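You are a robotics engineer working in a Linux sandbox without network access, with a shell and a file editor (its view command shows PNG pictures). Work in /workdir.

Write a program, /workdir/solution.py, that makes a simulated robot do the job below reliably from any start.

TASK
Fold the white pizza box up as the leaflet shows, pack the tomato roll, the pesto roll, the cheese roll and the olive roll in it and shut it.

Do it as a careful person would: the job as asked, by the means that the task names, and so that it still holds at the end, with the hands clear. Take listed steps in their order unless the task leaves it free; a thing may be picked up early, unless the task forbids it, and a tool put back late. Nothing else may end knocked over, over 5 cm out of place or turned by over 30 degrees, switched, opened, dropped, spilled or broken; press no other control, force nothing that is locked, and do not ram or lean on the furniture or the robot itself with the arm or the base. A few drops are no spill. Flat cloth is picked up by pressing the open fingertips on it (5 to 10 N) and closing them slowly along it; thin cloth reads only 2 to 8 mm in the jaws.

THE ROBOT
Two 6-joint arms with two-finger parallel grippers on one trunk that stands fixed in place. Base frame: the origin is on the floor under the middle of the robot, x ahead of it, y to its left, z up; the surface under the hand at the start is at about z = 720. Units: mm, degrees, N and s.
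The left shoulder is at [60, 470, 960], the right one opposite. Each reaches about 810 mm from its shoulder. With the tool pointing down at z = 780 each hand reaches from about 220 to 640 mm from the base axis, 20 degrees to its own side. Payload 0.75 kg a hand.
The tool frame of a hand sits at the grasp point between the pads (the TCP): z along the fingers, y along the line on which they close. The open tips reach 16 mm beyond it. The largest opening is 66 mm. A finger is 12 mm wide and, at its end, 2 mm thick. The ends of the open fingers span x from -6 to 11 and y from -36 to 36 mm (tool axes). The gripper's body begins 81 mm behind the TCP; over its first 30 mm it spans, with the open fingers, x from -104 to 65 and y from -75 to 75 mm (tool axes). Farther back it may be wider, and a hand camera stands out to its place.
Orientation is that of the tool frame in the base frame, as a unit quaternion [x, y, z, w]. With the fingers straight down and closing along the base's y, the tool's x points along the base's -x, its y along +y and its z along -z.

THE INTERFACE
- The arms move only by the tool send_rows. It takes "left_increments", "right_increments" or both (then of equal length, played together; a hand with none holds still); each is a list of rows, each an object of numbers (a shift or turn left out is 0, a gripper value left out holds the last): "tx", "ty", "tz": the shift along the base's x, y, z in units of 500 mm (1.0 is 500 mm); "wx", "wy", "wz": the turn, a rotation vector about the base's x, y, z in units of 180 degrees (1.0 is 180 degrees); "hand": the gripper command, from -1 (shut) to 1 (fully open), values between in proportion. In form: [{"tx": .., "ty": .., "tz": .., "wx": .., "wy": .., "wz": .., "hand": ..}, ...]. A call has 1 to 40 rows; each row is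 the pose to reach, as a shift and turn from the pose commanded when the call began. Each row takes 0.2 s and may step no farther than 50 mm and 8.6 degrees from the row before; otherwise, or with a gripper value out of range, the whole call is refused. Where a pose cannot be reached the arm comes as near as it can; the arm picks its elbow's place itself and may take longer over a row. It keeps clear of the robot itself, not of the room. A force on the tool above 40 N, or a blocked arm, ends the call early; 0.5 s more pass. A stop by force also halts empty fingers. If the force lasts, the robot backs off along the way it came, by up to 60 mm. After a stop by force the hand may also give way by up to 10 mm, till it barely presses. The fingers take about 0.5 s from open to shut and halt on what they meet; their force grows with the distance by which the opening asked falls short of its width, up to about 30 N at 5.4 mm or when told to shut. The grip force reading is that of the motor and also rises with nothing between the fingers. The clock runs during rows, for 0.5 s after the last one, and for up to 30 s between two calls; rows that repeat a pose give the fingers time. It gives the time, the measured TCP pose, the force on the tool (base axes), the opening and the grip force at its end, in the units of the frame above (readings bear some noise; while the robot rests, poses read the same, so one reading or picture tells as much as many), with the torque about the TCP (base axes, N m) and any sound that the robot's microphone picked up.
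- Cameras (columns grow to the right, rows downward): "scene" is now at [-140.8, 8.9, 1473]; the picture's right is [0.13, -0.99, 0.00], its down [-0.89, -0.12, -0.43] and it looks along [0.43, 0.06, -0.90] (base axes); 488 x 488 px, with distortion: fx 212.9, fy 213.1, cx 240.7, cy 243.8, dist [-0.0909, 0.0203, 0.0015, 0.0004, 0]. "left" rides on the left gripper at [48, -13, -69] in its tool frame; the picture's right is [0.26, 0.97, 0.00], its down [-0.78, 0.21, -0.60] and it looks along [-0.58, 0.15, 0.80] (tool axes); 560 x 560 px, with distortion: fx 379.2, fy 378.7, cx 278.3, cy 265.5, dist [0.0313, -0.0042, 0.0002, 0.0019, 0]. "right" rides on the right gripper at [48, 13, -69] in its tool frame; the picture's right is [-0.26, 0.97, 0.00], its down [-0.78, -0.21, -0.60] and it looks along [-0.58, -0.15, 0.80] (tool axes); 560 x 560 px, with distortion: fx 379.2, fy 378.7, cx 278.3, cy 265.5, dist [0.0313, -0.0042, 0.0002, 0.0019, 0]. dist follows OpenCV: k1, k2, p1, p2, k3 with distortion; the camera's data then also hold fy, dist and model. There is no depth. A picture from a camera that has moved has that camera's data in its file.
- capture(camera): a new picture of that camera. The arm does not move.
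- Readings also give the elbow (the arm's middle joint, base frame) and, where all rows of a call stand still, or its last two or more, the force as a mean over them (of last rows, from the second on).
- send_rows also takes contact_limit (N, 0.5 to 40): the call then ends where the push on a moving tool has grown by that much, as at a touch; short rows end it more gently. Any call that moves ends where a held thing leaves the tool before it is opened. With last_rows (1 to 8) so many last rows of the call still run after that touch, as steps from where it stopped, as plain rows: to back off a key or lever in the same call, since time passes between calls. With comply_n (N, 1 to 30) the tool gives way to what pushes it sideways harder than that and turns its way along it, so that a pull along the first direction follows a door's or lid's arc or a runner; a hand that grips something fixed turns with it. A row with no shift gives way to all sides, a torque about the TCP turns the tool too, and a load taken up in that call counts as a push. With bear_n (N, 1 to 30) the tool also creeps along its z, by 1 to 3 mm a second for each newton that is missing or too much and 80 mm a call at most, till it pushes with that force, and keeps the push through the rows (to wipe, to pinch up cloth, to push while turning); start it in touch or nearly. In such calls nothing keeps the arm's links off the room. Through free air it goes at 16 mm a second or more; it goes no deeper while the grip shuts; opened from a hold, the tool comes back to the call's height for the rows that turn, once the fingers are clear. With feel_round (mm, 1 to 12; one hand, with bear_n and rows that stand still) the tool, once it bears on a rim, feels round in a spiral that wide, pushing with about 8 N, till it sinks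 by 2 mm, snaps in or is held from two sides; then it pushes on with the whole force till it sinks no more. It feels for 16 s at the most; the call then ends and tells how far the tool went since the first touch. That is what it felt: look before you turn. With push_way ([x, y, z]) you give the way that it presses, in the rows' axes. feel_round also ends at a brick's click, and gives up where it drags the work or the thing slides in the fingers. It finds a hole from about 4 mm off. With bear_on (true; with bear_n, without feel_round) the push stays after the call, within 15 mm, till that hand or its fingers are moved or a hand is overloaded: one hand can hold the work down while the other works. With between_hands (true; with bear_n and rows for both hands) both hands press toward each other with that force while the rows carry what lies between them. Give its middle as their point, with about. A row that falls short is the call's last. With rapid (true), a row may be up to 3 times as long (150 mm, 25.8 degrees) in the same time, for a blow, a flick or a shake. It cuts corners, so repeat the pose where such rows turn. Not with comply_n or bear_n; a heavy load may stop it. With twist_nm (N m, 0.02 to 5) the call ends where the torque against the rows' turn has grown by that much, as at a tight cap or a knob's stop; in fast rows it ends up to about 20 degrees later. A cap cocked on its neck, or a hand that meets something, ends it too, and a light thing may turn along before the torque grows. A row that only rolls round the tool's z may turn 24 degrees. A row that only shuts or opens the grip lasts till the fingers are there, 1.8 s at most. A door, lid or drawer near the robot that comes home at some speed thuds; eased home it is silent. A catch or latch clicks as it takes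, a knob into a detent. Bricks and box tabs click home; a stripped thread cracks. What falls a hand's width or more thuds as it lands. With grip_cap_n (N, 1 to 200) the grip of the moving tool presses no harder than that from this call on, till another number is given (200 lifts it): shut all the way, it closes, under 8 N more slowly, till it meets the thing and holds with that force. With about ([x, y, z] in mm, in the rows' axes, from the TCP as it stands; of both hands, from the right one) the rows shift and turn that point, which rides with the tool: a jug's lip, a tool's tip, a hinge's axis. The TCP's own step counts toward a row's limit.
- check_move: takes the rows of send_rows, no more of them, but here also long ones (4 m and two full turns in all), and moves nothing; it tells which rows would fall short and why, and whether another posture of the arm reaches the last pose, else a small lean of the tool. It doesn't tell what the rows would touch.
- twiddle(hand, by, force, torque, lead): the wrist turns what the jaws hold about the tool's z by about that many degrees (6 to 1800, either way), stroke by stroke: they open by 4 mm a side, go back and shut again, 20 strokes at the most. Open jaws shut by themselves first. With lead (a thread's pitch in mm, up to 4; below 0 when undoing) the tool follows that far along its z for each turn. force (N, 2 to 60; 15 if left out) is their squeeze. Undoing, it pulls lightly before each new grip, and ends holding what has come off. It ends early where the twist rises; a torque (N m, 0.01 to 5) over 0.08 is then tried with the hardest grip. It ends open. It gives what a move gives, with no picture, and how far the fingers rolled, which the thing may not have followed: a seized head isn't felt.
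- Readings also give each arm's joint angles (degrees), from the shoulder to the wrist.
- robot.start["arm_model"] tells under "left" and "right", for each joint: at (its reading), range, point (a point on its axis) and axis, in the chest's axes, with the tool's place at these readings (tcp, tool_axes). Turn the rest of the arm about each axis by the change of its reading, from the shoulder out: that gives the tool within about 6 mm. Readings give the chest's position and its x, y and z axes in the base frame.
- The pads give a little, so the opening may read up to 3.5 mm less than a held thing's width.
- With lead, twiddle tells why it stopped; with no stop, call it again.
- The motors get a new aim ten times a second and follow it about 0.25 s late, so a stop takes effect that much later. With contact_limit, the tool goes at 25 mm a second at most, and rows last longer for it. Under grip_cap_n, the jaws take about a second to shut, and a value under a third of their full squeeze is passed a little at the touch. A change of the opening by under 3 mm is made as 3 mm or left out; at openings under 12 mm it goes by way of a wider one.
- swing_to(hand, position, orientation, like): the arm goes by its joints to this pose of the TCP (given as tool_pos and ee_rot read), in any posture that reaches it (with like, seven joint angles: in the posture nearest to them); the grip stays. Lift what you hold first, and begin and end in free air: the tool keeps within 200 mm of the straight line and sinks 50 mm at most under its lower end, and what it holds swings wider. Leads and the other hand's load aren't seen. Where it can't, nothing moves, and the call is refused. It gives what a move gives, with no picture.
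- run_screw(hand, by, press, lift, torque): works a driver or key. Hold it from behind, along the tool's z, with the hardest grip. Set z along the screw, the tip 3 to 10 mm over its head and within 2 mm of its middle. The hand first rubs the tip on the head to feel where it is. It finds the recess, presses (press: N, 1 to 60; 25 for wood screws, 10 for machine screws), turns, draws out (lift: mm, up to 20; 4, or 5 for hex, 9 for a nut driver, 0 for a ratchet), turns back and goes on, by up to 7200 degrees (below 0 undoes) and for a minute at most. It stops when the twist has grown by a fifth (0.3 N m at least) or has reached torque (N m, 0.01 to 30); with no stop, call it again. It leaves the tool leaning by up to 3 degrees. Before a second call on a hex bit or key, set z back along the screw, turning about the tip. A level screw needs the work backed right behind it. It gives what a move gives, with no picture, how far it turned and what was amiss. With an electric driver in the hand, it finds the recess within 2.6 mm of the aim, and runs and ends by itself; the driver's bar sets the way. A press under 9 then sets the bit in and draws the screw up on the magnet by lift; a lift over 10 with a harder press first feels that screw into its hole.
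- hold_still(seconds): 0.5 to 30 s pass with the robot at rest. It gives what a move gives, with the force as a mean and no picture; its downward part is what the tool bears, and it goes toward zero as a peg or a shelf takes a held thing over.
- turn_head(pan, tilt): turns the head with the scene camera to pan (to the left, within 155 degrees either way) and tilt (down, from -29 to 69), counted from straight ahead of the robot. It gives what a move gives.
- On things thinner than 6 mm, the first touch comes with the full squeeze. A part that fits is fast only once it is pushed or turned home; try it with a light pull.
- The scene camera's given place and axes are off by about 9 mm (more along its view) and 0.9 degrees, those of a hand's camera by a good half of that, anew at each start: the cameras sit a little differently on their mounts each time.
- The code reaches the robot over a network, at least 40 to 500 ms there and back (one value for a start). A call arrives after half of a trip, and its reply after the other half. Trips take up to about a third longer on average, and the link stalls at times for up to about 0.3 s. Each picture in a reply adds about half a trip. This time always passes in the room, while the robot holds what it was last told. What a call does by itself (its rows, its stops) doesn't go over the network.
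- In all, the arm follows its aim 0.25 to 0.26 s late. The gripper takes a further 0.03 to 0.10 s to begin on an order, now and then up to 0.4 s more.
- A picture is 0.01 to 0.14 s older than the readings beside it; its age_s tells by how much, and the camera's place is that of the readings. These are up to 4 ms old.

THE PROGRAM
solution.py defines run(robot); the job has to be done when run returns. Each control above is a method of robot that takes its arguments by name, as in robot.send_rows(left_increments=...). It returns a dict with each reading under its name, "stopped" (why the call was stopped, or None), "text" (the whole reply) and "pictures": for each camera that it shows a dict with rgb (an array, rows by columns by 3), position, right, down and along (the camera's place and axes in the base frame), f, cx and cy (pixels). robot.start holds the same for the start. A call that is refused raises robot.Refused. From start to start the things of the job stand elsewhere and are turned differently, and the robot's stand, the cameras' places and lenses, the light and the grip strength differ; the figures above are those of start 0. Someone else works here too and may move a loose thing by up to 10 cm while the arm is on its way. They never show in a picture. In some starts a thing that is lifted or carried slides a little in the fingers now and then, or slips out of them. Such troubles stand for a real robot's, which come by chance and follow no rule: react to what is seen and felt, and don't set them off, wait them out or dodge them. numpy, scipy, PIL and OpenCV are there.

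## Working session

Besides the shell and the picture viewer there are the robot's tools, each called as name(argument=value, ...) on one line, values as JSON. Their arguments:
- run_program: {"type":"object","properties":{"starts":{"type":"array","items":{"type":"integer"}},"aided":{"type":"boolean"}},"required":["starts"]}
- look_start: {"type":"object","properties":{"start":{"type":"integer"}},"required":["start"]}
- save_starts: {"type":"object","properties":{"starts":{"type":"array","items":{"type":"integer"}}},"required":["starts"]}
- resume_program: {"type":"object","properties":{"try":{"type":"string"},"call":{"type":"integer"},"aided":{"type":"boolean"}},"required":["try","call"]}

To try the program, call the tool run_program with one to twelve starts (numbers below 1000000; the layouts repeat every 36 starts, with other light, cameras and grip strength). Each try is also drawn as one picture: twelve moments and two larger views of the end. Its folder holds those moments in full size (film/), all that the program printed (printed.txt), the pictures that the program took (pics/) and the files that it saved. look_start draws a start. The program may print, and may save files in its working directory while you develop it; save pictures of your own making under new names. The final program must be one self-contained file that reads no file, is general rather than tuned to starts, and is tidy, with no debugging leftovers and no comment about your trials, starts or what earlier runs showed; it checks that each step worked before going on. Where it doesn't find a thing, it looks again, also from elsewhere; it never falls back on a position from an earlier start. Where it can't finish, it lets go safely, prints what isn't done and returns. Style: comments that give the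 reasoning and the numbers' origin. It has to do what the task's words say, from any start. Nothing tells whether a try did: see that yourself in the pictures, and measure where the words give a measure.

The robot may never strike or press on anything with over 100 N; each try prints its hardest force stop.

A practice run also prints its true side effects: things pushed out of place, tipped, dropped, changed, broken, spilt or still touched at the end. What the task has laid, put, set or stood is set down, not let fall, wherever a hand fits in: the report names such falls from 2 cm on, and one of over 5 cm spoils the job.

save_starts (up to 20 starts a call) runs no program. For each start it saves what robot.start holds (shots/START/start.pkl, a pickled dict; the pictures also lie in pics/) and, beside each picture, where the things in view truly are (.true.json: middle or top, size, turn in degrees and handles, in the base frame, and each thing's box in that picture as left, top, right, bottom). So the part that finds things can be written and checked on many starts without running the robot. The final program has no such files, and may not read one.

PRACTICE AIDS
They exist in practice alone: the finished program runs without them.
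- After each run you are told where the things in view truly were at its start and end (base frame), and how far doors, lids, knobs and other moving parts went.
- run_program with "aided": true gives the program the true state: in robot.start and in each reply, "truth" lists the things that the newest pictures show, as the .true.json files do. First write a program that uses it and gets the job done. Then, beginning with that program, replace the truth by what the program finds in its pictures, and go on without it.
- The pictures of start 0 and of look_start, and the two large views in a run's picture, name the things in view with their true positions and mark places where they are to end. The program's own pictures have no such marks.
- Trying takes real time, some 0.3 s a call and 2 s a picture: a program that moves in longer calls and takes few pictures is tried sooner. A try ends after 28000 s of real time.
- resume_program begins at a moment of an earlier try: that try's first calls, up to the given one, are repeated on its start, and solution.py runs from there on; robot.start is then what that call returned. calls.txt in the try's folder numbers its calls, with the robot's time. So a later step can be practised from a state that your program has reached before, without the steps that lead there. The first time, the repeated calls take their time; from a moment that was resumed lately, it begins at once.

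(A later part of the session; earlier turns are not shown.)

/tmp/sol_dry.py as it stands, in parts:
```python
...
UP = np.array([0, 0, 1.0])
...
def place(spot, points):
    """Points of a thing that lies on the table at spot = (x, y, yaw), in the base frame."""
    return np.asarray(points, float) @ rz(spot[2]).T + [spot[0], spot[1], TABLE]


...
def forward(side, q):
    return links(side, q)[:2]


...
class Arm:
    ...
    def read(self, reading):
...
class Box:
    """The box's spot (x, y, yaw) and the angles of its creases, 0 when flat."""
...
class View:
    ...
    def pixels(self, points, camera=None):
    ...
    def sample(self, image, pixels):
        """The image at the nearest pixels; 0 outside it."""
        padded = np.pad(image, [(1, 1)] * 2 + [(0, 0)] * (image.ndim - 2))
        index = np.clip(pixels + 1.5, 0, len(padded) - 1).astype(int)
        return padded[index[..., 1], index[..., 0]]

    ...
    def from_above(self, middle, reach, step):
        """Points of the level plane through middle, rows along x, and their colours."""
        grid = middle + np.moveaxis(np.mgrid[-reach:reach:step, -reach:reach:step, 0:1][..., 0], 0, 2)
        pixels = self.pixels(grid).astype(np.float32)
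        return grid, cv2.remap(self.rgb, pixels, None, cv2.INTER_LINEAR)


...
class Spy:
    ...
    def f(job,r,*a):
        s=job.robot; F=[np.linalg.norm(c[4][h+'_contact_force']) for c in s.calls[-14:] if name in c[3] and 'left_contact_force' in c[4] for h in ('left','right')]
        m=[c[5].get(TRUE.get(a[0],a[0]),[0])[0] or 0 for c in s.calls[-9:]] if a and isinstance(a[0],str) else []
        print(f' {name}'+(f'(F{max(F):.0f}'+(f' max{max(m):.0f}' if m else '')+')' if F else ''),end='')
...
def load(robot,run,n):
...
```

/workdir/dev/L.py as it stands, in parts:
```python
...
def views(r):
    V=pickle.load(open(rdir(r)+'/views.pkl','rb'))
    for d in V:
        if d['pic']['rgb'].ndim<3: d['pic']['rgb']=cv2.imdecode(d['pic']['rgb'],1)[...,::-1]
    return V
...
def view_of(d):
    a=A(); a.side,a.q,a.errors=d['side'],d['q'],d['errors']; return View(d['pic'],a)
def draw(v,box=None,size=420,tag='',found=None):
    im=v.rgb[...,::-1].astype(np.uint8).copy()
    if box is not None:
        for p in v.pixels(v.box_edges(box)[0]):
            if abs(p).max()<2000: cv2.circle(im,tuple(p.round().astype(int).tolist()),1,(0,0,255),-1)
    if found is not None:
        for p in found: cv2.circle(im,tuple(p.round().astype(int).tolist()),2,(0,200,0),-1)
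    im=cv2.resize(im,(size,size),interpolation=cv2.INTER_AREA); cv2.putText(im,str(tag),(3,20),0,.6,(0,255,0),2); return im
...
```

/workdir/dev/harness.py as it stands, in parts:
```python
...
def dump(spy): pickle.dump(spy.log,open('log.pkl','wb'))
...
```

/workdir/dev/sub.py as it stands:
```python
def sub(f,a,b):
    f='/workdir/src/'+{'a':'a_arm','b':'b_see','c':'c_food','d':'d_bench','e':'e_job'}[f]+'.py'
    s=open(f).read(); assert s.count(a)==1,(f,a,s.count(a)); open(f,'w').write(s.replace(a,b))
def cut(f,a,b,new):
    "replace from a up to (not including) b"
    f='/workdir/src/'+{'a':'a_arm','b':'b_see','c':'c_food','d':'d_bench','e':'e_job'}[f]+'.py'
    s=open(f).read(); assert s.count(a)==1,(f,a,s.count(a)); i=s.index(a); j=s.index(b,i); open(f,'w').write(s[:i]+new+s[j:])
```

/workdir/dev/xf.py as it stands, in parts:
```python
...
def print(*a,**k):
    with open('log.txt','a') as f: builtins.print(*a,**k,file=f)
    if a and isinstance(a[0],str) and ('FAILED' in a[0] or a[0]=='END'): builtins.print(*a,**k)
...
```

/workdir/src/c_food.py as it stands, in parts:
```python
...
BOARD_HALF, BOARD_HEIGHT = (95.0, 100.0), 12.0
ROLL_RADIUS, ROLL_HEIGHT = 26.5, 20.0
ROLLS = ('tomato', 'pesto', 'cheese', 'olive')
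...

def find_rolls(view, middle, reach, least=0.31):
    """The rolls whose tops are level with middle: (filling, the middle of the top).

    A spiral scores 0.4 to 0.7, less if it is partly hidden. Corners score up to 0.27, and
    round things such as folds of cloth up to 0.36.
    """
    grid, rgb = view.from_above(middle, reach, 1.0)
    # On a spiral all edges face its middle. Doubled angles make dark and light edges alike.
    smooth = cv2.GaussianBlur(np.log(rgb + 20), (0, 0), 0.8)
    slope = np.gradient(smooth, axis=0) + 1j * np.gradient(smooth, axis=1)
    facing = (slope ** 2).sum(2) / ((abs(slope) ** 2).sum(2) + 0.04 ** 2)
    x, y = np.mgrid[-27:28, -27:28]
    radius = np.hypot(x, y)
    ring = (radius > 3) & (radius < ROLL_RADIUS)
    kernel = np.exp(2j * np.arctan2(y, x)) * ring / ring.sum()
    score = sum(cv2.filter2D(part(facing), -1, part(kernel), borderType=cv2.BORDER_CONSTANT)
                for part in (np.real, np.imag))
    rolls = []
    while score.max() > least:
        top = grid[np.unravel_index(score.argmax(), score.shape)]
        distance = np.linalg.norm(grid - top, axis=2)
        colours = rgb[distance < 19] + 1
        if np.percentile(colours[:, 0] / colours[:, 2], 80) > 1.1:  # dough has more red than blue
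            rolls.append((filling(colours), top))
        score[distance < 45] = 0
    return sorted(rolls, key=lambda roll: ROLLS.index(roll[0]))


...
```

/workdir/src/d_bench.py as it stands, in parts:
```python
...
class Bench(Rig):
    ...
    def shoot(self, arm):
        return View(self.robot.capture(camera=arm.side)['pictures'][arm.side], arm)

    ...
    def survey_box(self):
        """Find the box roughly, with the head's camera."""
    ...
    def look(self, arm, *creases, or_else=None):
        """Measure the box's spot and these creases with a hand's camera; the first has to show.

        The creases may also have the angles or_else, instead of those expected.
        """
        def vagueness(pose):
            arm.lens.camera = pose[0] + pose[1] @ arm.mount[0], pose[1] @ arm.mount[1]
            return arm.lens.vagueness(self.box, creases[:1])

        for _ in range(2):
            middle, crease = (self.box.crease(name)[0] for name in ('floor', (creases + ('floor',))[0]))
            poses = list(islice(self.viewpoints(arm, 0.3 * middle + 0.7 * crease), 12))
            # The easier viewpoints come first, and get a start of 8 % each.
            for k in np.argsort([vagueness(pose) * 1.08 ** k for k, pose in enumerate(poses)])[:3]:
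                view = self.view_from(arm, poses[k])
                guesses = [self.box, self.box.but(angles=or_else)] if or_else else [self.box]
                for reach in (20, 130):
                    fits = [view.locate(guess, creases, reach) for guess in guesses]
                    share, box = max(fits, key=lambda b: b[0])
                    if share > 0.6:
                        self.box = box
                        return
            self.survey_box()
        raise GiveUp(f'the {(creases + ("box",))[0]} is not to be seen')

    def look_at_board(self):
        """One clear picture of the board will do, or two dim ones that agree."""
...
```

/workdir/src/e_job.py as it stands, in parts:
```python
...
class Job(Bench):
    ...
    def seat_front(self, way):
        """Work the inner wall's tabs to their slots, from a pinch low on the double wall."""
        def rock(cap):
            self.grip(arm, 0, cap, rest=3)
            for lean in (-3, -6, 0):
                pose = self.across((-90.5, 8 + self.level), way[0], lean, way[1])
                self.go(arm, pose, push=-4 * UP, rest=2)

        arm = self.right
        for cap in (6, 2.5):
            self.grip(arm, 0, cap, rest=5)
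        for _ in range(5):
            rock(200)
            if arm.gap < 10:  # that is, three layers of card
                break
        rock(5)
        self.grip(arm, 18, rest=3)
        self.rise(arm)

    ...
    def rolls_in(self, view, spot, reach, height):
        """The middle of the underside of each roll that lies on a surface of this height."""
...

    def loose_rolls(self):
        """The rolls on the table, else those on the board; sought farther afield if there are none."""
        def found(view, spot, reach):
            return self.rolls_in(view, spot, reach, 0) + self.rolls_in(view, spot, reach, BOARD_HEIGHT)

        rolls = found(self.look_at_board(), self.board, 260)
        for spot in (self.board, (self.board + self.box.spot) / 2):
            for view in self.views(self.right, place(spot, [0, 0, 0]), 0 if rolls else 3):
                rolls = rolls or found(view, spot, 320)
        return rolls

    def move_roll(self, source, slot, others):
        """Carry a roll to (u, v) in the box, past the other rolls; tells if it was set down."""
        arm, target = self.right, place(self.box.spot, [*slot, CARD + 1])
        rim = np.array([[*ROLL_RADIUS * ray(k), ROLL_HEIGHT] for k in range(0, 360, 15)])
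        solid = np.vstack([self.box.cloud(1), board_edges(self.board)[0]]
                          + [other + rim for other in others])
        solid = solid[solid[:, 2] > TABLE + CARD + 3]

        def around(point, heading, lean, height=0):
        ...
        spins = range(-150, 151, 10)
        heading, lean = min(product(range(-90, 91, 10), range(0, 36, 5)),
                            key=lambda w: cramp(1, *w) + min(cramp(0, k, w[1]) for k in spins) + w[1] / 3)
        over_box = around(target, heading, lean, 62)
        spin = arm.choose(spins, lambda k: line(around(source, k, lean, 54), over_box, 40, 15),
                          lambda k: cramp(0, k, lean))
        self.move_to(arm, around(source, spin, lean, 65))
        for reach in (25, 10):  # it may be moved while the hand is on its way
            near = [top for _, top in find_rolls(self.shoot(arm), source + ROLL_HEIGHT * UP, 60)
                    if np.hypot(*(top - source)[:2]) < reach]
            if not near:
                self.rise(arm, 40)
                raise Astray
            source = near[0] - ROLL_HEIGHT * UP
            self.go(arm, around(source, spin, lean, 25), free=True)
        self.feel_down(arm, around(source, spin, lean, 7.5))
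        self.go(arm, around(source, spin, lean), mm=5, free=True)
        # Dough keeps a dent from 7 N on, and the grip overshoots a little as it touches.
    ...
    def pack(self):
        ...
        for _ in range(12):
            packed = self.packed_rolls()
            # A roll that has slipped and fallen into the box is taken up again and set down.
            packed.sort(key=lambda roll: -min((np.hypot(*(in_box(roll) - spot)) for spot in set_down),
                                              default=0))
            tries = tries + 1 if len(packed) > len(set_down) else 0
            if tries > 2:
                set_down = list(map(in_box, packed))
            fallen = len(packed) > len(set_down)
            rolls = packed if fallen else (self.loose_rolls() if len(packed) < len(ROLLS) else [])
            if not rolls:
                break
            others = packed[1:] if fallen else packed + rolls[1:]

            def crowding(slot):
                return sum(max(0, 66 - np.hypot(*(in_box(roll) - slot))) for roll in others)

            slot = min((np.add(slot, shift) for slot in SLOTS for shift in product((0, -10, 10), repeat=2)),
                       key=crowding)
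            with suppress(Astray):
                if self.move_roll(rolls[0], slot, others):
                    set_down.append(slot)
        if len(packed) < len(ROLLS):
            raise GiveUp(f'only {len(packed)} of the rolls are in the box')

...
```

View /workdir/v/a.png

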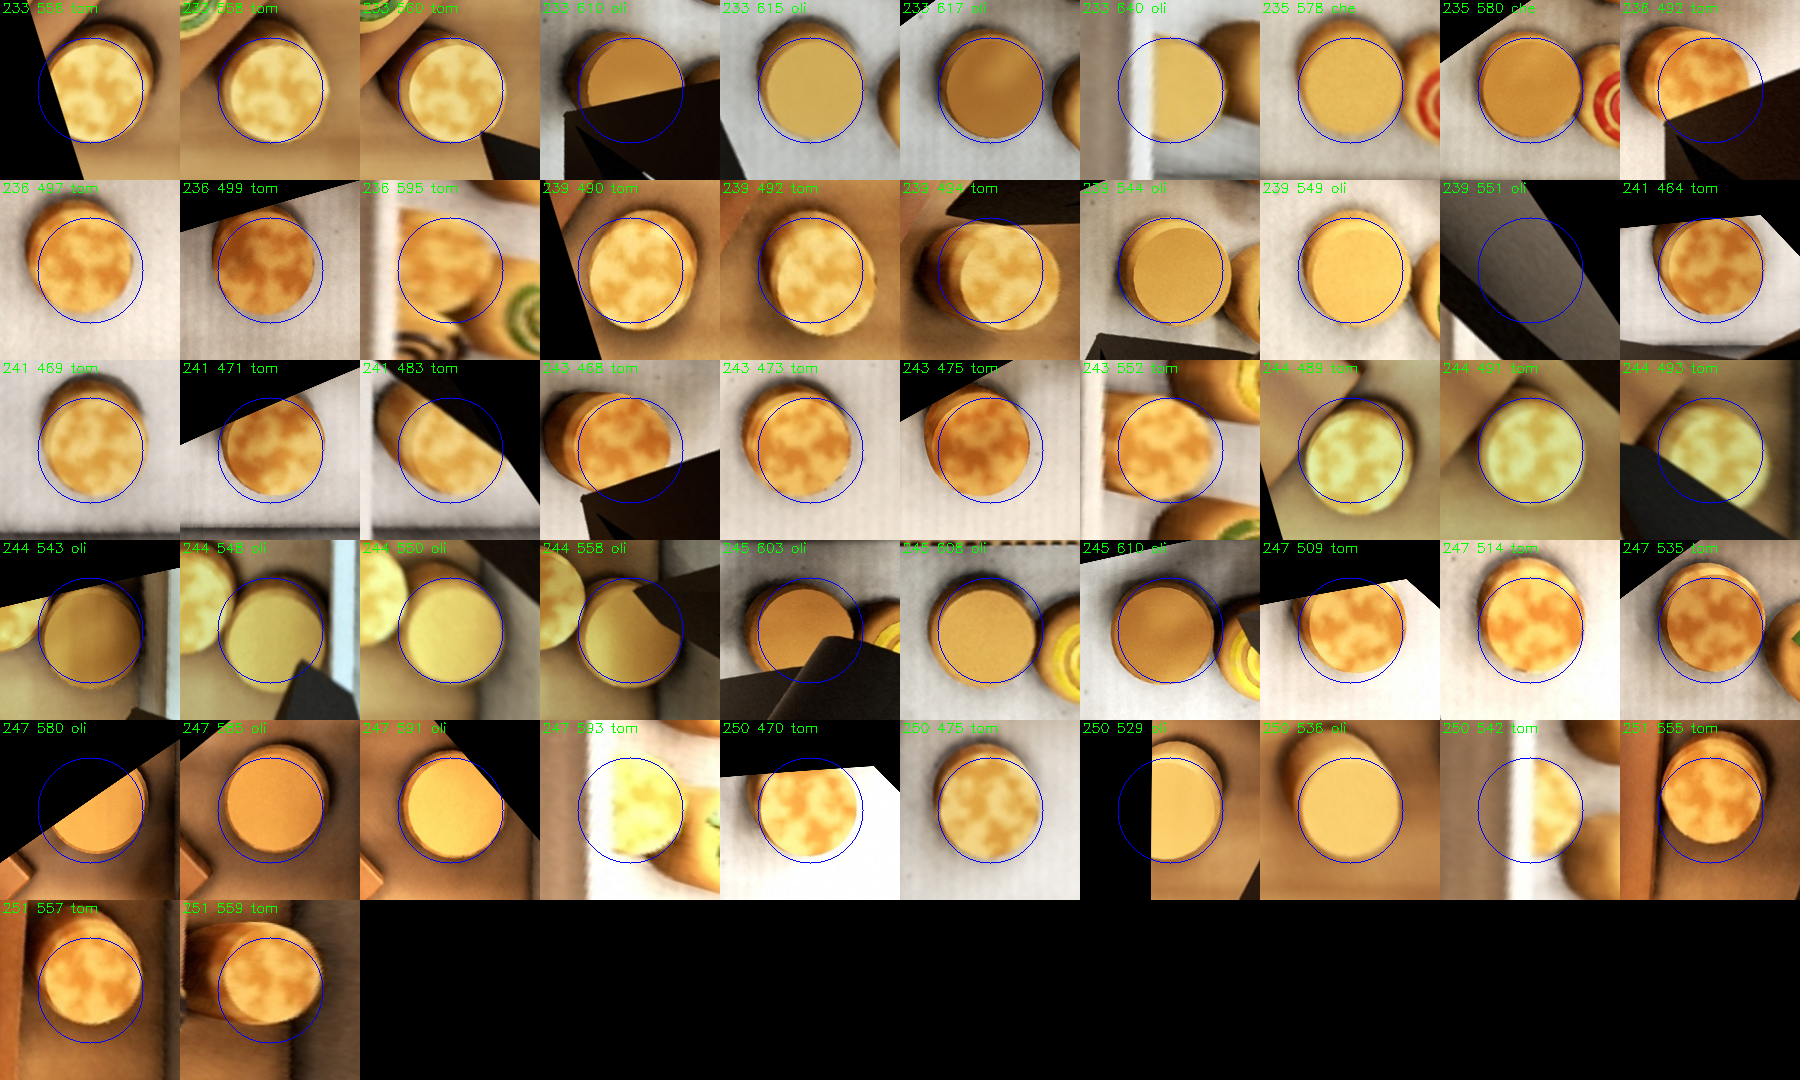

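```bash
cd /workdir && cat > /tmp/a.py <<'E'
exec(open('/workdir/dev/L.py').read())
S=pickle.load(open('/tmp/rollset.pkl','rb'))
def V(d):
    d=dict(d,pic=dict(d['pic']))
    if d['pic']['rgb'].ndim<3: d['pic']['rgb']=cv2.imdecode(d['pic']['rgb'],1)[...,::-1]
    return view_of(d)
def maps(view,middle,reach):
    grid, rgb = view.from_above(middle, reach, 1.0)
    smooth = cv2.GaussianBlur(np.log(rgb + 20), (0, 0), 0.8)
    slope = np.gradient(smooth, axis=0) + 1j * np.gradient(smooth, axis=1)
    facing = (slope ** 2).sum(2) / ((abs(slope) ** 2).sum(2) + 0.04 ** 2)
    x, y = np.mgrid[-27:28, -27:28]; radius = np.hypot(x, y); out=[]
    for a,b in ((3,26.5),(22,26),(22.5,25.5)):
        ring=(radius>a)&(radius<b); kernel = np.exp(2j * np.arctan2(y, x)) * ring / ring.sum()
        out.append(sum(cv2.filter2D(part(facing), -1, part(kernel), borderType=cv2.BORDER_CONSTANT) for part in (np.real, np.imag)))
    return grid,rgb,np.array(out)
R=[];Fa=[]
for i,d in enumerate(S):
    if len(d['errors'])!=12: continue
    v=V(d); kind='near' if 'move_roll' in d['why'] else 'box' if 'packed_rolls' in d['why'] else 'far'
    if d['why'][-1]=='go': continue
    T={k:t for k,t in d['truth'].items() if k.endswith('roll')}
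    tcp=forward('right',d['q']+d['errors'][:6])[0]
    for k,t in T.items():
        c=np.array(t['centre'])+[0,0,10]; p=v.pixels(c); tilt=t.get('tilt',0)
        if 10<tilt<170: continue
        if kind=='near' and np.hypot(*(c-tcp)[:2])>25: continue
        if kind=='box' and abs(c[2]-743)>1: continue
        if kind=='far' and (abs(c[2]-743)<1 or p.min()<30 or p.max()>530 or not v.sample(v.open,p)): continue
        g,rgb,m=maps(v,c,45); near=np.linalg.norm(g-c,axis=2)<14; m=m*near
        R.append((i,kind,tilt>90,k[:3],*m.max((1,2)),*(g[np.unravel_index(m[0].argmax(),near.shape)]-g[np.unravel_index(m[1].argmax(),near.shape)])[:2]))
    if kind!='near':
        mid=place(d['spot'],[0,0,23]) if kind=='box' else place(d['board'],[0,0,20])
        g,rgb,m=maps(v,mid,150 if kind=='box' else 320); ok=np.ones(m.shape[1:],bool)
        for t in T.values():
            c=np.array(t['centre'])+[0,0,10]; c=v.camera[0]+(c-v.camera[0])*(mid[2]-v.camera[0][2])/(c[2]-v.camera[0][2]); ok&=np.linalg.norm(g-c,axis=2)>45
        m=m*ok
        for j in range(3):
            for _ in range(4):
                top=g[np.unravel_index(m[j].argmax(),ok.shape)]; dist=np.linalg.norm(g-top,axis=2); col=rgb[dist<19]+1
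                Fa.append((i,kind,j,m[j].max(),*np.percentile(col[:,0]/col[:,2],[20,80]),top)); m[j][dist<45]=0
pickle.dump((R,Fa),open('/tmp/rs.pkl','wb'))
E
time python3 /tmp/a.py; cat > /tmp/b.py <<'E'
import pickle,numpy as np
R,Fa=pickle.load(open('/tmp/rs.pkl','rb'))
for kind in('near','box','far'):
    for fl in(False,True):
        a=np.array([r[4:] for r in R if r[1]==kind and r[2]==fl]); print(kind,fl,len(a),[np.percentile(a[:,j],[0,2,10,50,100]).round(2).tolist() for j in range(3)],np.percentile(np.hypot(a[:,3],a[:,4]),[50,90]).round(1))
for kind in('box','far'):
    for j in range(3):
        a=sorted([(round(float(f[3]),2),round(float(f[4]),1)) for f in Fa if f[1]==kind and f[2]==j and f[5]>1.1])[::-1]; print(kind,j,a[:14])
E
python3 /tmp/b.py
```

```text
bash: 12041 Killed                     python3 /tmp/a.py

real	2m18.721s
user	1m18.039s
sys	0m30.647s
Traceback (most recent call last):
  File "/tmp/b.py", line 2, in <module>
    R,Fa=pickle.load(open('/tmp/rs.pkl','rb'))
                     ~~~~^^^^^^^^^^^^^^^^^^^^
FileNotFoundError: [Errno 2] No such file or directory: '/tmp/rs.pkl'
```

```bash
cd /workdir && sed -i 's/\[20,80\]),top))/[20,80]),top.copy()))/' /tmp/a.py && time python3 /tmp/a.py; python3 /tmp/b.py
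```

```text
near False 397 [[0.15, 0.27, 0.51, 0.63, 0.75], [0.25, 0.35, 0.52, 0.78, 0.91], [0.27, 0.38, 0.55, 0.82, 0.95]] [2.  3.6]
near True 17 [[0.19, 0.19, 0.21, 0.28, 0.39], [0.52, 0.52, 0.52, 0.66, 0.82], [0.55, 0.56, 0.56, 0.71, 0.89]] [ 9.5 12.1]
box False 469 [[0.48, 0.54, 0.56, 0.62, 0.72], [0.61, 0.64, 0.7, 0.81, 0.89], [0.63, 0.66, 0.72, 0.83, 0.9]] [2.  3.6]
box True 47 [[0.24, 0.24, 0.25, 0.33, 0.36], [0.49, 0.5, 0.52, 0.58, 0.86], [0.51, 0.53, 0.55, 0.62, 0.91]] [11.7 13.6]
far False 1260 [[0.02, 0.5, 0.56, 0.63, 0.72], [0.08, 0.69, 0.72, 0.8, 0.92], [0.09, 0.7, 0.74, 0.82, 0.94]] [2. 5.]
far True 101 [[0.22, 0.22, 0.23, 0.27, 0.38], [0.47, 0.51, 0.54, 0.72, 0.91], [0.49, 0.53, 0.57, 0.78, 0.94]] [11.4 15.3]
box 0 [(0.28, 1.2), (0.27, 1.5), (0.26, 1.6), (0.26, 1.6), (0.26, 1.6), (0.26, 1.5), (0.25, 1.8), (0.25, 1.6), (0.25, 1.5), (0.25, 1.5), (0.25, 1.5), (0.25, 1.5), (0.25, 1.5), (0.25, 1.4)]
box 1 [(0.51, 1.3), (0.5, 1.5), (0.5, 1.5), (0.5, 1.3), (0.5, 1.3), (0.5, 1.2), (0.48, 1.7), (0.48, 1.3), (0.47, 1.5), (0.47, 1.4), (0.47, 1.4), (0.47, 1.4), (0.47, 1.3), (0.47, 1.3)]
box 2 [(0.52, 1.5), (0.52, 1.5), (0.52, 1.3), (0.52, 1.3), (0.52, 1.2), (0.51, 1.3), (0.49, 1.7), (0.49, 1.4), (0.49, 1.3), (0.49, 1.2), (0.48, 1.5), (0.48, 1.4), (0.48, 1.4), (0.48, 1.3)]
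far 0 [(0.38, 2.8), (0.35, 1.4), (0.35, 1.3), (0.35, 1.1), (0.34, 3.9), (0.34, 3.9), (0.34, 3.8), (0.34, 2.6), (0.34, 2.3), (0.34, 2.3), (0.34, 2.2), (0.34, 1.7), (0.34, 1.3), (0.34, 1.2)]
far 1 [(0.56, 1.8), (0.56, 1.2), (0.55, 2.5), (0.55, 1.9), (0.55, 1.3), (0.55, 1.3), (0.55, 1.2), (0.54, 3.2), (0.54, 2.2), (0.54, 1.9), (0.53, 2.5), (0.53, 2.0), (0.53, 1.3), (0.52, 2.5)]
far 2 [(0.59, 1.9), (0.58, 1.8), (0.58, 1.2), (0.57, 3.2), (0.57, 2.5), (0.57, 2.5), (0.57, 2.5), (0.57, 1.3), (0.56, 1.9), (0.56, 1.3), (0.56, 1.2), (0.55, 2.2), (0.55, 1.9), (0.55, 1.7)]
real	2m33.508s
user	2m27.296s
sys	0m7.345s
```

```bash
cd /workdir && python3 - <<'E'
s=open('/tmp/a.py').read()
a=s.index("    for a,b in ((3,26.5)"); b=s.index("    return grid,rgb,np.array(out)")
s=s[:a]+'''    def rs(field,a,b,n):
        ring=(radius>a)&(radius<b); kernel = np.exp(n*1j * np.arctan2(y, x)) * ring / ring.sum()
        return sum(cv2.filter2D(part(field), -1, part(kernel), borderType=cv2.BORDER_CONSTANT) for part in (np.real, np.imag))
    sp,rim=rs(facing,3,26.5,2),rs(facing,22.5,25.5,2)
    yel=cv2.GaussianBlur(rgb@np.float32([.5,.5,-1]),(0,0),1.5); fall=-np.gradient(yel,axis=0)-1j*np.gradient(yel,axis=1); fall/=np.hypot(abs(fall),1.5)
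    sg=rs(fall,23,27.5,1)
    out=[sp,(rim+sg)/2,sg,(sp+rim+sg)/3,(2*sp+rim+2*sg)/5]
'''+s[b:]
s=s.replace("for j in range(3):","for j in range(len(m)):").replace("for i,d in enumerate(S):","for i,d in enumerate(S):\n    if d['run'][:3]!='121' and i%2: continue")
open('/tmp/a.py','w').write(s)
s=open('/tmp/b.py').read().replace('range(3)','range(5)').replace('a[:,3],a[:,4]','a[:,5],a[:,6]'); open('/tmp/b.py','w').write(s)
E
time python3 /tmp/a.py; python3 /tmp/b.py
```

```text
near False 256 [[0.15, 0.27, 0.49, 0.63, 0.75], [0.38, 0.4, 0.54, 0.78, 0.96], [0.38, 0.43, 0.54, 0.78, 0.99], [0.29, 0.34, 0.51, 0.73, 0.88], [0.3, 0.34, 0.51, 0.72, 0.87]] [1.4 4. ]
near True 17 [[0.19, 0.19, 0.21, 0.28, 0.39], [0.7, 0.72, 0.77, 0.81, 0.93], [0.84, 0.86, 0.93, 0.97, 0.99], [0.53, 0.54, 0.56, 0.61, 0.73], [0.52, 0.53, 0.56, 0.59, 0.7]] [ 9.4 12. ]
box False 357 [[0.48, 0.54, 0.56, 0.62, 0.72], [0.68, 0.75, 0.81, 0.88, 0.95], [0.68, 0.83, 0.91, 0.97, 0.99], [0.62, 0.67, 0.72, 0.79, 0.86], [0.61, 0.67, 0.72, 0.79, 0.85]] [2.2 3.6]
box True 47 [[0.24, 0.24, 0.25, 0.33, 0.36], [0.72, 0.73, 0.74, 0.78, 0.95], [0.85, 0.9, 0.92, 0.98, 0.99], [0.53, 0.54, 0.55, 0.57, 0.73], [0.53, 0.54, 0.54, 0.57, 0.7]] [11.7 13.5]
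far False 694 [[0.02, 0.5, 0.57, 0.63, 0.72], [0.05, 0.51, 0.59, 0.75, 0.95], [0.03, 0.3, 0.48, 0.74, 0.99], [0.04, 0.51, 0.58, 0.71, 0.87], [0.03, 0.46, 0.56, 0.69, 0.86]] [1.4 4.2]
far True 101 [[0.22, 0.22, 0.23, 0.27, 0.38], [0.51, 0.55, 0.64, 0.79, 0.94], [0.57, 0.6, 0.78, 0.91, 0.99], [0.42, 0.44, 0.48, 0.61, 0.73], [0.42, 0.44, 0.48, 0.58, 0.69]] [10.  14.1]
box 0 [(0.28, 1.2), (0.27, 1.5), (0.26, 1.6), (0.26, 1.6), (0.26, 1.6), (0.26, 1.5), (0.25, 1.8), (0.25, 1.6), (0.25, 1.5), (0.25, 1.5), (0.25, 1.5), (0.25, 1.5), (0.25, 1.5), (0.25, 1.4)]
box 1 [(0.47, 1.3), (0.44, 1.3), (0.44, 1.3), (0.44, 1.2), (0.44, 1.2), (0.44, 1.1), (0.44, 1.1), (0.43, 1.3), (0.43, 1.2), (0.43, 1.2), (0.43, 1.1), (0.42, 1.4), (0.42, 1.4), (0.42, 1.3)]
box 2 [(0.55, 1.4), (0.53, 1.6), (0.53, 1.6), (0.53, 1.3), (0.52, 1.6), (0.52, 1.5), (0.52, 1.5), (0.52, 1.4), (0.51, 2.2), (0.51, 2.2), (0.51, 1.6), (0.51, 1.3), (0.51, 1.2), (0.5, 1.6)]
box 3 [(0.39, 1.3), (0.37, 1.3), (0.37, 1.2), (0.36, 1.3), (0.36, 1.3), (0.36, 1.2), (0.36, 1.1), (0.36, 1.1), (0.35, 1.4), (0.35, 1.3), (0.35, 1.3), (0.35, 1.3), (0.35, 1.3), (0.35, 1.3)]
box 4 [(0.37, 1.3), (0.35, 1.3), (0.35, 1.1), (0.34, 1.3), (0.34, 1.3), (0.34, 1.2), (0.34, 1.2), (0.34, 1.1), (0.34, 1.1), (0.33, 1.3), (0.33, 1.3), (0.33, 1.3), (0.33, 1.2), (0.32, 1.4)]
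far 0 [(0.38, 2.8), (0.34, 3.9), (0.34, 3.9), (0.34, 3.8), (0.34, 2.3), (0.34, 2.2), (0.34, 1.7), (0.34, 1.2), (0.33, 4.1), (0.33, 4.0), (0.33, 4.0), (0.33, 4.0), (0.33, 3.9), (0.33, 1.8)]
far 1 [(0.61, 6.8), (0.6, 11.0), (0.6, 8.8), (0.59, 10.6), (0.59, 7.5), (0.58, 10.9), (0.58, 10.2), (0.58, 6.4), (0.57, 7.7), (0.56, 9.1), (0.56, 8.8), (0.56, 7.9), (0.56, 7.4), (0.56, 7.3)]
far 2 [(0.83, 7.4), (0.82, 6.8), (0.81, 6.3), (0.8, 11.0), (0.8, 10.6), (0.8, 8.6), (0.79, 9.0), (0.79, 7.3), (0.78, 7.7), (0.78, 7.3), (0.78, 7.2), (0.77, 10.9), (0.77, 9.9), (0.77, 9.8)]
far 3 [(0.48, 6.8), (0.47, 11.0), (0.47, 10.6), (0.47, 10.2), (0.46, 10.9), (0.46, 7.7), (0.46, 7.5), (0.45, 8.8), (0.45, 7.2), (0.45, 7.1), (0.45, 6.9), (0.44, 7.3), (0.44, 6.3), (0.43, 9.1)]
far 4 [(0.5, 6.8), (0.49, 11.0), (0.48, 10.6), (0.48, 10.2), (0.48, 7.7), (0.48, 7.5), (0.47, 10.9), (0.47, 7.2), (0.47, 7.1), (0.47, 6.9), (0.46, 8.8), (0.46, 7.3), (0.45, 9.1), (0.45, 8.9)]
real	2m6.659s
user	2m1.125s
sys	0m6.059s
```

```bash
cd /workdir && for s in 239 244 251 245 236; do echo == $s; grep -A3 -E "^(ABORT|UNGUIDED)" runs/121_start$s/log.txt | cut -c1-700; done; cat > /tmp/a2.py <<'E'
exec(open('/workdir/dev/L.py').read())
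ims=[]
for s,a,b in ((251,750,790),(239,596,612)):
    for d in views(f'121:{s}'):
        if a<=d['n']<=b: ims.append(draw(view_of(d),Box(d['spot'],d['angles']),360,f'{s} {d["n"]} {d["side"][0]}'))
grid(ims[:20],5)
E
python3 /tmp/a2.py
```

```text
== 239
UNGUIDED 582
 close_lid(F22) 606lookl [7 5 0] L57/55 BW48/nan LF22/14; 608lookl [3 5 0] BW48/nan L58/55 LF12/14;  ! 617 ['close_lid', 'trace'] stopped in row 15 (left hand): the force on the tool passed  []
 close_lid(F17) 626lookl [4 5 0] L59/57 BW51/nan LF22/14; 633lookl [12  1  0]; 635lookl [9 5 0] BW51/nan L60/nan LF22/14; close_lid(F19) survey_box 686lookl [5 5 0] L58/57 BW52/53 LF22/14; survey_box 704lookl [13  0  0]; 706lookl [4 5 0] BW50/52 L59/56 LF21/14;  ! 715 ['close_lid', 'trace'] stopped in row 16 (left hand): the force on the tool passed  []
 close_lid(F17) 724lookl [2 3 0] L64/57 BW46/nan LF34/14;
== 244
UNGUIDED 623
 close_lid(F20) 647lookl [2 6 0] L52/53 BW51/nan LF30/27; 649lookl [1 6 0] BW50/nan L54/53 LF25/27;  ! 658 ['close_lid', 'trace'] stopped in row 14 (left hand): the force on the tool passed  []
 close_lid(F16) 667lookl [1 5 0] L55/56 BW54/nan LF31/27; 674lookl [2 2 0]; 676lookl [2 8 0] BW56/nan L52/nan LF29/27; close_lid(F31) survey_box 725lookl [2 5 0] L56/56 BW53/53 LF36/27; 732lookl [3 2 0]; 734lookl [3 7 0] BW56/52 L53/55 LF30/27; close_lid(F26) survey_box 783lookl [3 4 1] L55/56 BW54/53 LF34/27;
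FAILED 783 GiveUp('the lid does not stay shut') ['shut:1891'] [428.0, -58.0] y-3 WT91 BW53 L56 LF27 FWG86 NS89 NWG86 NFE90 NBE93
== 251
ABORT 2 750
 close_lid(F26) 762lookl [-1 -4  3] L47/44 BW52/50 LF72/76;
FAILED 784 GiveUp('the box is not to be seen') ['shut:1879', 'slide:1194', 'g:1951', 'look:1091', 'g:1951', 'survey_box:1007'] [425.0, 10.0] y-1 L43 LF75 FWG88 NWG88
== 245
ABORT 2 652
 close_lid(F19) 660lookl [0 1 0] L49/47 BW50/nan LF72/76; 665lookl [1 1 0] BW49/50 L49/47 LF74/76; close_lid(F20) 707lookl [2 0 0] L96/93 BW88/nan LF90/86;
== shut ck707 t1363 
 drag_box 718lookl [ 1 -1  0]; 723board [ 398. -296.  -30.] [400.0, -294.0]; drag_board(F17) 737board [ 520. -106.  -35.] [519.0, -101.0];
== 236
ABORT 1 626
 close_lid(F19) 636lookl [-1 -6  1] L39/39 BW47/48 LF74/76; 639lookl [-2 -7  0] BW46/nan L37/38 LF75/77; close_lid(F34) 681lookl [-1 -6  0] L93/94 BW87/nan LF90/86;
== shut ck681 t1591 
 drag_box 692lookl [ 0 -3 -1]; 695board [ 396. -293.  -32.] [405.0, -290.0]; drag_board(F17) 709board [465. -64. -34.] [472.0, -60.0];
```

View /workdir/v/a.png

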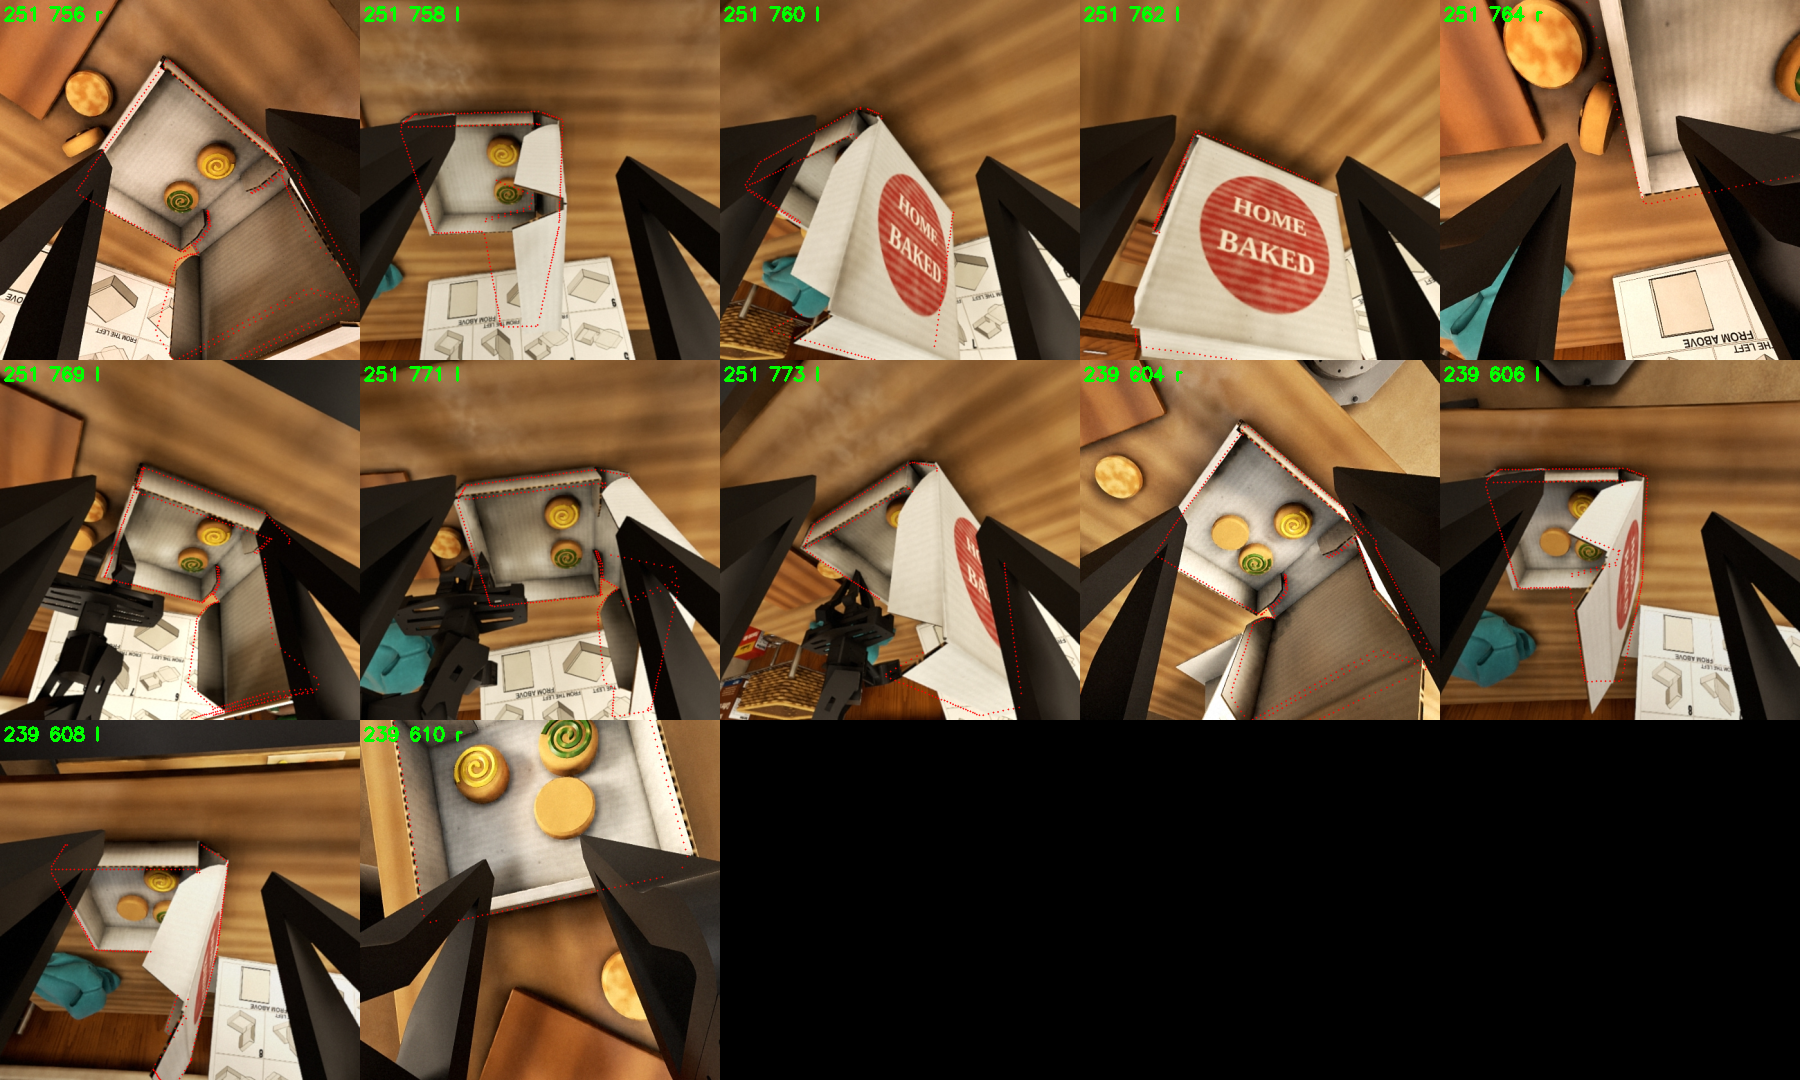

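```bash
cd /workdir && cp -r src dev/keep/src_121 && cat > /tmp/e.py <<'E'
exec(open('/workdir/dev/sub.py').read())
s=open('/workdir/src/c_food.py').read()
a=s.index('def find_rolls'); b=s.index('    rolls = []\n')
s=s[:a]+'''def find_rolls(view, middle, reach, least=0.31):
    """The rolls whose tops are level with middle: (filling, the middle of the top).

    A roll scores 0.4 to 0.7, less if it is partly hidden. Corners score up to 0.29, and
    round things such as folds of cloth up to 0.38.
    """
    def round_about(field, inner, outer, turns):
        """How well the directions in a field turn along with a ring round each point."""
        x, y = np.mgrid[-28:29, -28:29]
        ring = (np.hypot(x, y) > inner) & (np.hypot(x, y) < outer)
        kernel = np.exp(1j * turns * np.arctan2(y, x)) * ring / ring.sum()
        return sum(cv2.filter2D(part(field), -1, part(kernel), borderType=cv2.BORDER_CONSTANT)
                   for part in (np.real, np.imag))

    def slopes(image, blur):
        smooth = cv2.GaussianBlur(image, (0, 0), blur)
        return np.gradient(smooth, axis=0) + 1j * np.gradient(smooth, axis=1)

    grid, rgb = view.from_above(middle, reach, 1.0)
    # On a spiral all edges face its middle. Doubled angles make dark and light edges alike.
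    slope = slopes(np.log(rgb + 20), 0.8)
    facing = (slope ** 2).sum(2) / ((abs(slope) ** 2).sum(2) + 0.04 ** 2)
    # A roll that has tumbled shows its underside: a plain disc of 48 mm, yellower than the wood.
    bluer = slopes(rgb @ np.float32([-0.5, -0.5, 1]), 1.5)
    disc = round_about(facing, 22.5, 25.5, 2) + round_about(bluer / np.hypot(abs(bluer), 1.5), 23, 27.5, 1)
    score = np.maximum(round_about(facing, 3, ROLL_RADIUS, 2), 0.31 * disc)
'''+s[b:]
open('/workdir/src/c_food.py','w').write(s)
sub('e','''            near = [top for _, top in find_rolls(self.shoot(arm), source + ROLL_HEIGHT * UP, 60)
''','''            # From so close, a wall or the picture's edge may cut off half of it.
            near = [top for _, top in find_rolls(self.shoot(arm), source + ROLL_HEIGHT * UP, 60, 0.22)
''')
cut('e','    def loose_rolls(self):','    def move_roll(','''    def loose_rolls(self, count):
        """The rolls on the board, and before them those on the table if that makes too few."""
        def found(view, spot, reach):
            on_board = self.rolls_in(view, spot, reach, BOARD_HEIGHT)
            return (self.rolls_in(view, spot, reach, 0) if len(on_board) < count else []) + on_board

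        rolls = found(self.look_at_board(), self.board, 260)
        for spot in (self.board, (self.board + self.box.spot) / 2):  # if need be, farther afield
            for view in self.views(self.right, place(spot, [0, 0, 0]), 0 if rolls else 3):
                rolls = rolls or found(view, spot, 320)
        return rolls

''')
sub('e','''            rolls = packed if fallen else (self.loose_rolls() if len(packed) < len(ROLLS) else [])
''','''            rolls = packed if fallen else (self.loose_rolls(missing) if missing > 0 else [])
''')
sub('e','''            fallen = len(packed) > len(set_down)
''','''            fallen, missing = len(packed) > len(set_down), len(ROLLS) - len(packed)
''')
sub('e','''        if len(packed) < len(ROLLS):
            raise''','''        if missing > 0:
            raise''')
sub('d','''        for _ in range(2):
            middle, crease =''','''        for enough in (0.6, 0.6, 0.5):  # the share of its outline that has to fit
            middle, crease =''')
sub('d','''                    if share > 0.6:
                        self.box = box
                        return
            self.survey_box()
''','''                    if share > enough:
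                        self.box = box
                        return
            with suppress(GiveUp):  # the hands' cameras may still show it, now that both have let go
                self.survey_box()
''')
E
cat dev/sub.py; python3 /tmp/e.py; grep -n "def locate" -A32 src/b_see.py; grep -n "def fit" -A62 src/b_see.py
```

```text
def sub(f,a,b):
    f='/workdir/src/'+{'a':'a_arm','b':'b_see','c':'c_food','d':'d_bench','e':'e_job'}[f]+'.py'
    s=open(f).read(); assert s.count(a)==1,(f,a,s.count(a)); open(f,'w').write(s.replace(a,b))
def cut(f,a,b,new):
    "replace from a up to (not including) b"
    f='/workdir/src/'+{'a':'a_arm','b':'b_see','c':'c_food','d':'d_bench','e':'e_job'}[f]+'.py'
    s=open(f).read(); assert s.count(a)==1,(f,a,s.count(a)); i=s.index(a); j=s.index(b,i); open(f,'w').write(s[:i]+new+s[j:])
340:    def locate(self, start, creases, reach):
341-        """The share of the box's edges that show, and the box, found within reach mm of start."""
342-        turns = np.linspace(-1, 1, 9 + reach // 10) * reach / 4
343-        spot = self.search(self.white, self.box_edges(start), start.spot, reach, turns, 4 + reach / 30)[1]
344-        box = self.fit(start.but(spot))[0]
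345-        for name in creases:
346-            box = self.scan(box, name)
347-        box, _, (found, sought) = self.fit(box, creases)
348-        box = start.but(box.spot, {name: box.angles[name] for name in creases})
349-        for panels in map(carried_by, creases[:1]):
350-            if found[panels].sum() < max(5, 0.5 * sought[panels].sum()):
351-                return 0, box
352-        return found.sum() / max(66, sought.sum()), box
353-
354-    def from_above(self, middle, reach, step):
355-        """Points of the level plane through middle, rows along x, and their colours."""
356-        grid = middle + np.moveaxis(np.mgrid[-reach:reach:step, -reach:reach:step, 0:1][..., 0], 0, 2)
357-        pixels = self.pixels(grid).astype(np.float32)
358-        return grid, cv2.remap(self.rgb, pixels, None, cv2.INTER_LINEAR)
289:    def fit(self, box, creases=(), reaches=(9, 5, 3), doubt=40, slack=1):
290-        """Fit the box's spot, which may be off by doubt mm, and these creases to the nearest edges.
291-
292-        The camera may be off by slack times 1.5 mm and 0.3 degrees. Gives the box, the edges
293-        found (points, pixels, normals), and for each panel how many were found and looked for.
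294-        """
295-        start, first_camera = box, self.camera
296-        # The other folded creases get a little play, lest their errors shift the spot.
297-        loose = [name for name, angle in box.angles.items() if name not in creases
298-                 and (angle or box.angles[PANELS[name].parent or name])]
299-        spread = np.r_[doubt, doubt, doubt / 3, slack * np.repeat([1.5, 0.3], 3),
300-                       [15] * len(creases), [2] * len(loose)]
301-
302-        def guess(x):
303-            angles = {name: start.angles[name] + change for name, change in zip([*creases, *loose], x[9:])}
304-            camera = first_camera[0] + x[3:6], turn(x[6:9]) @ first_camera[1]
305-            return start.but(start.spot + x[:3], angles), camera
306-
307-        def misses(x):
308-            trial, camera = guess(x)
309-            return ((self.pixels(trial.points(owner, flat), camera) - found) * normals).sum(1)
310-
311-        x = np.zeros(len(spread))
312-        for reach in reaches:
313-            edges = box.edges(self.camera[0])
314-            pixels, normals = self.normals(*self.box_edges(box, edges))
315-            in_view = self.sample(self.open, pixels)
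316-            found, good = self.nearest_edges(self.white, pixels, normals, reach)
317-            owner, flat, found, normals = (e[good & in_view] for e in (edges[0], edges[1], found, normals))
318-            for _ in range(3):
319-                # Far misses are other edges. Neighbours err alike, so each counts as 2.5 px off.
320-                weight = 0.4 / np.sqrt(1 + (misses(x) / max(0.6, reach / 5)) ** 2)
321-                x = least_squares(lambda x: np.r_[weight * misses(x), x / spread], x, max_nfev=2).x
322-            box, self.camera = guess(x)
323-        close = abs(misses(x)) < 1.5
324-        counts = [np.bincount(o, minlength=len(PANELS)) for o in (owner[close], edges[0][in_view])]
325-        self.camera = first_camera
326-        return box, (box.points(owner, flat)[close], found[close], normals[close]), counts
327-
328-    def vagueness(self, box, creases):
329-        """How far off a fit to this view would leave the spot and the creases, in mm and degrees."""
330-        owner, flat, *_ = edges = box.edges(self.camera[0])
331-        pixels, normals = self.normals(*self.box_edges(box, edges))
332-        trials = ([box.but(box.spot + step) for step in np.eye(3)]
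333-                  + [box.but(angles={name: box.angles[name] + 1}) for name in creases])
334-        # Raised flaps stand less surely than what lies on the table.
335-        weight = np.where(box.points(owner, flat)[:, 2] < TABLE + 8, 0.4, 0.2)
336-        j = [((self.pixels(trial.points(owner, flat)) - pixels) * normals).sum(1) for trial in trials]
337-        j = weight * self.sample(self.open, pixels) * j
338-        return np.sqrt(np.trace(np.linalg.inv(j @ j.T + 0.01 * np.eye(len(j)))))
339-
340-    def locate(self, start, creases, reach):
341-        """The share of the box's edges that show, and the box, found within reach mm of start."""
342-        turns = np.linspace(-1, 1, 9 + reach // 10) * reach / 4
343-        spot = self.search(self.white, self.box_edges(start), start.spot, reach, turns, 4 + reach / 30)[1]
344-        box = self.fit(start.but(spot))[0]
345-        for name in creases:
346-            box = self.scan(box, name)
347-        box, _, (found, sought) = self.fit(box, creases)
348-        box = start.but(box.spot, {name: box.angles[name] for name in creases})
349-        for panels in map(carried_by, creases[:1]):
350-            if found[panels].sum() < max(5, 0.5 * sought[panels].sum()):
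351-                return 0, box
```

```bash
cd /workdir && cat > /tmp/a2.py <<'E'
exec(open('/workdir/dev/L.py').read())
new=find_rolls; exec(open('/workdir/dev/keep/src_121/c_food.py').read()); old=find_rolls
import collections; C=collections.Counter(); ims=[]
for r in sorted(glob.glob('/workdir/runs/119_*')+glob.glob('/workdir/runs/120_*')):
    V=pickle.load(open(r+'/views.pkl','rb'))
    for d in V:
        w=d['why']
        kind='box' if w[-1]=='packed_rolls' else 'drag' if 'drag_board' in w else 'board' if 'look_at_board' in w else 'shut' if ('shut' in w or w[-3:]==['<genexpr>','<genexpr>','view_from']) and 'look' not in w else 'near' if w[-1]=='move_roll' else None
        if not kind or d['side']!='right': continue
        d['pic']['rgb']=cv2.imdecode(d['pic']['rgb'],1)[...,::-1]; v=view_of(d); tcp=forward('right',d['q']+d['errors'][:6])[0]
        mid,reach={'box':(place(d['spot'],[0,0,23]),150),'shut':(place(d['spot'],[0,0,23]),130),'drag':(np.r_[tcp[:2],752],110),'near':(np.r_[tcp[:2],752],60),'board':(place(d['board'],[0,0,32]),140)}[kind]
        a,b=old(v,mid,reach),new(v,mid,reach); C[kind,len(a),len(b)]+=1
        if len(a)==len(b) and a: C[kind,'shift',int(max(min(np.linalg.norm(x[1]-y[1]) for y in b) for x in a))]+=1
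        if len(a)!=len(b): ims.append(draw(v,None,300,f"{r[-4:]} {d['n']} {kind}",[v.pixels(t+[i,j,0]) for _,t in b for i in(-2,0,2) for j in(-2,0,2)]))
for k in sorted(C,key=str): print(k,C[k],end='; ')
grid(ims[:24],6)
E
python3 /tmp/a2.py
```

```text
('board', 'shift', 0) 155; ('board', 'shift', 1) 4; ('board', 'shift', 12) 1; ('board', 'shift', 2) 10; ('board', 'shift', 3) 6; ('board', 'shift', 4) 4; ('board', 'shift', 5) 1; ('board', 'shift', 6) 2; ('board', 0, 0) 48; ('board', 1, 1) 29; ('board', 2, 2) 26; ('board', 3, 3) 30; ('board', 4, 4) 98; ('board', 4, 5) 1; ('box', 'shift', 0) 86; ('box', 'shift', 1) 2; ('box', 'shift', 2) 6; ('box', 'shift', 5) 1; ('box', 0, 0) 25; ('box', 1, 1) 25; ('box', 2, 2) 23; ('box', 3, 3) 24; ('box', 4, 4) 23; ('drag', 'shift', 0) 42; ('drag', 'shift', 6) 1; ('drag', 'shift', 7) 1; ('drag', 0, 0) 44; ('drag', 0, 1) 2; ('drag', 1, 1) 4; ('drag', 1, 2) 3; ('drag', 2, 2) 30; ('drag', 2, 3) 1; ('drag', 3, 3) 9; ('drag', 4, 4) 1; ('near', 'shift', 0) 193; ('near', 1, 1) 179; ('near', 2, 2) 13; ('near', 3, 3) 1; ('shut', 'shift', 0) 46; ('shut', 1, 1) 46; 
```

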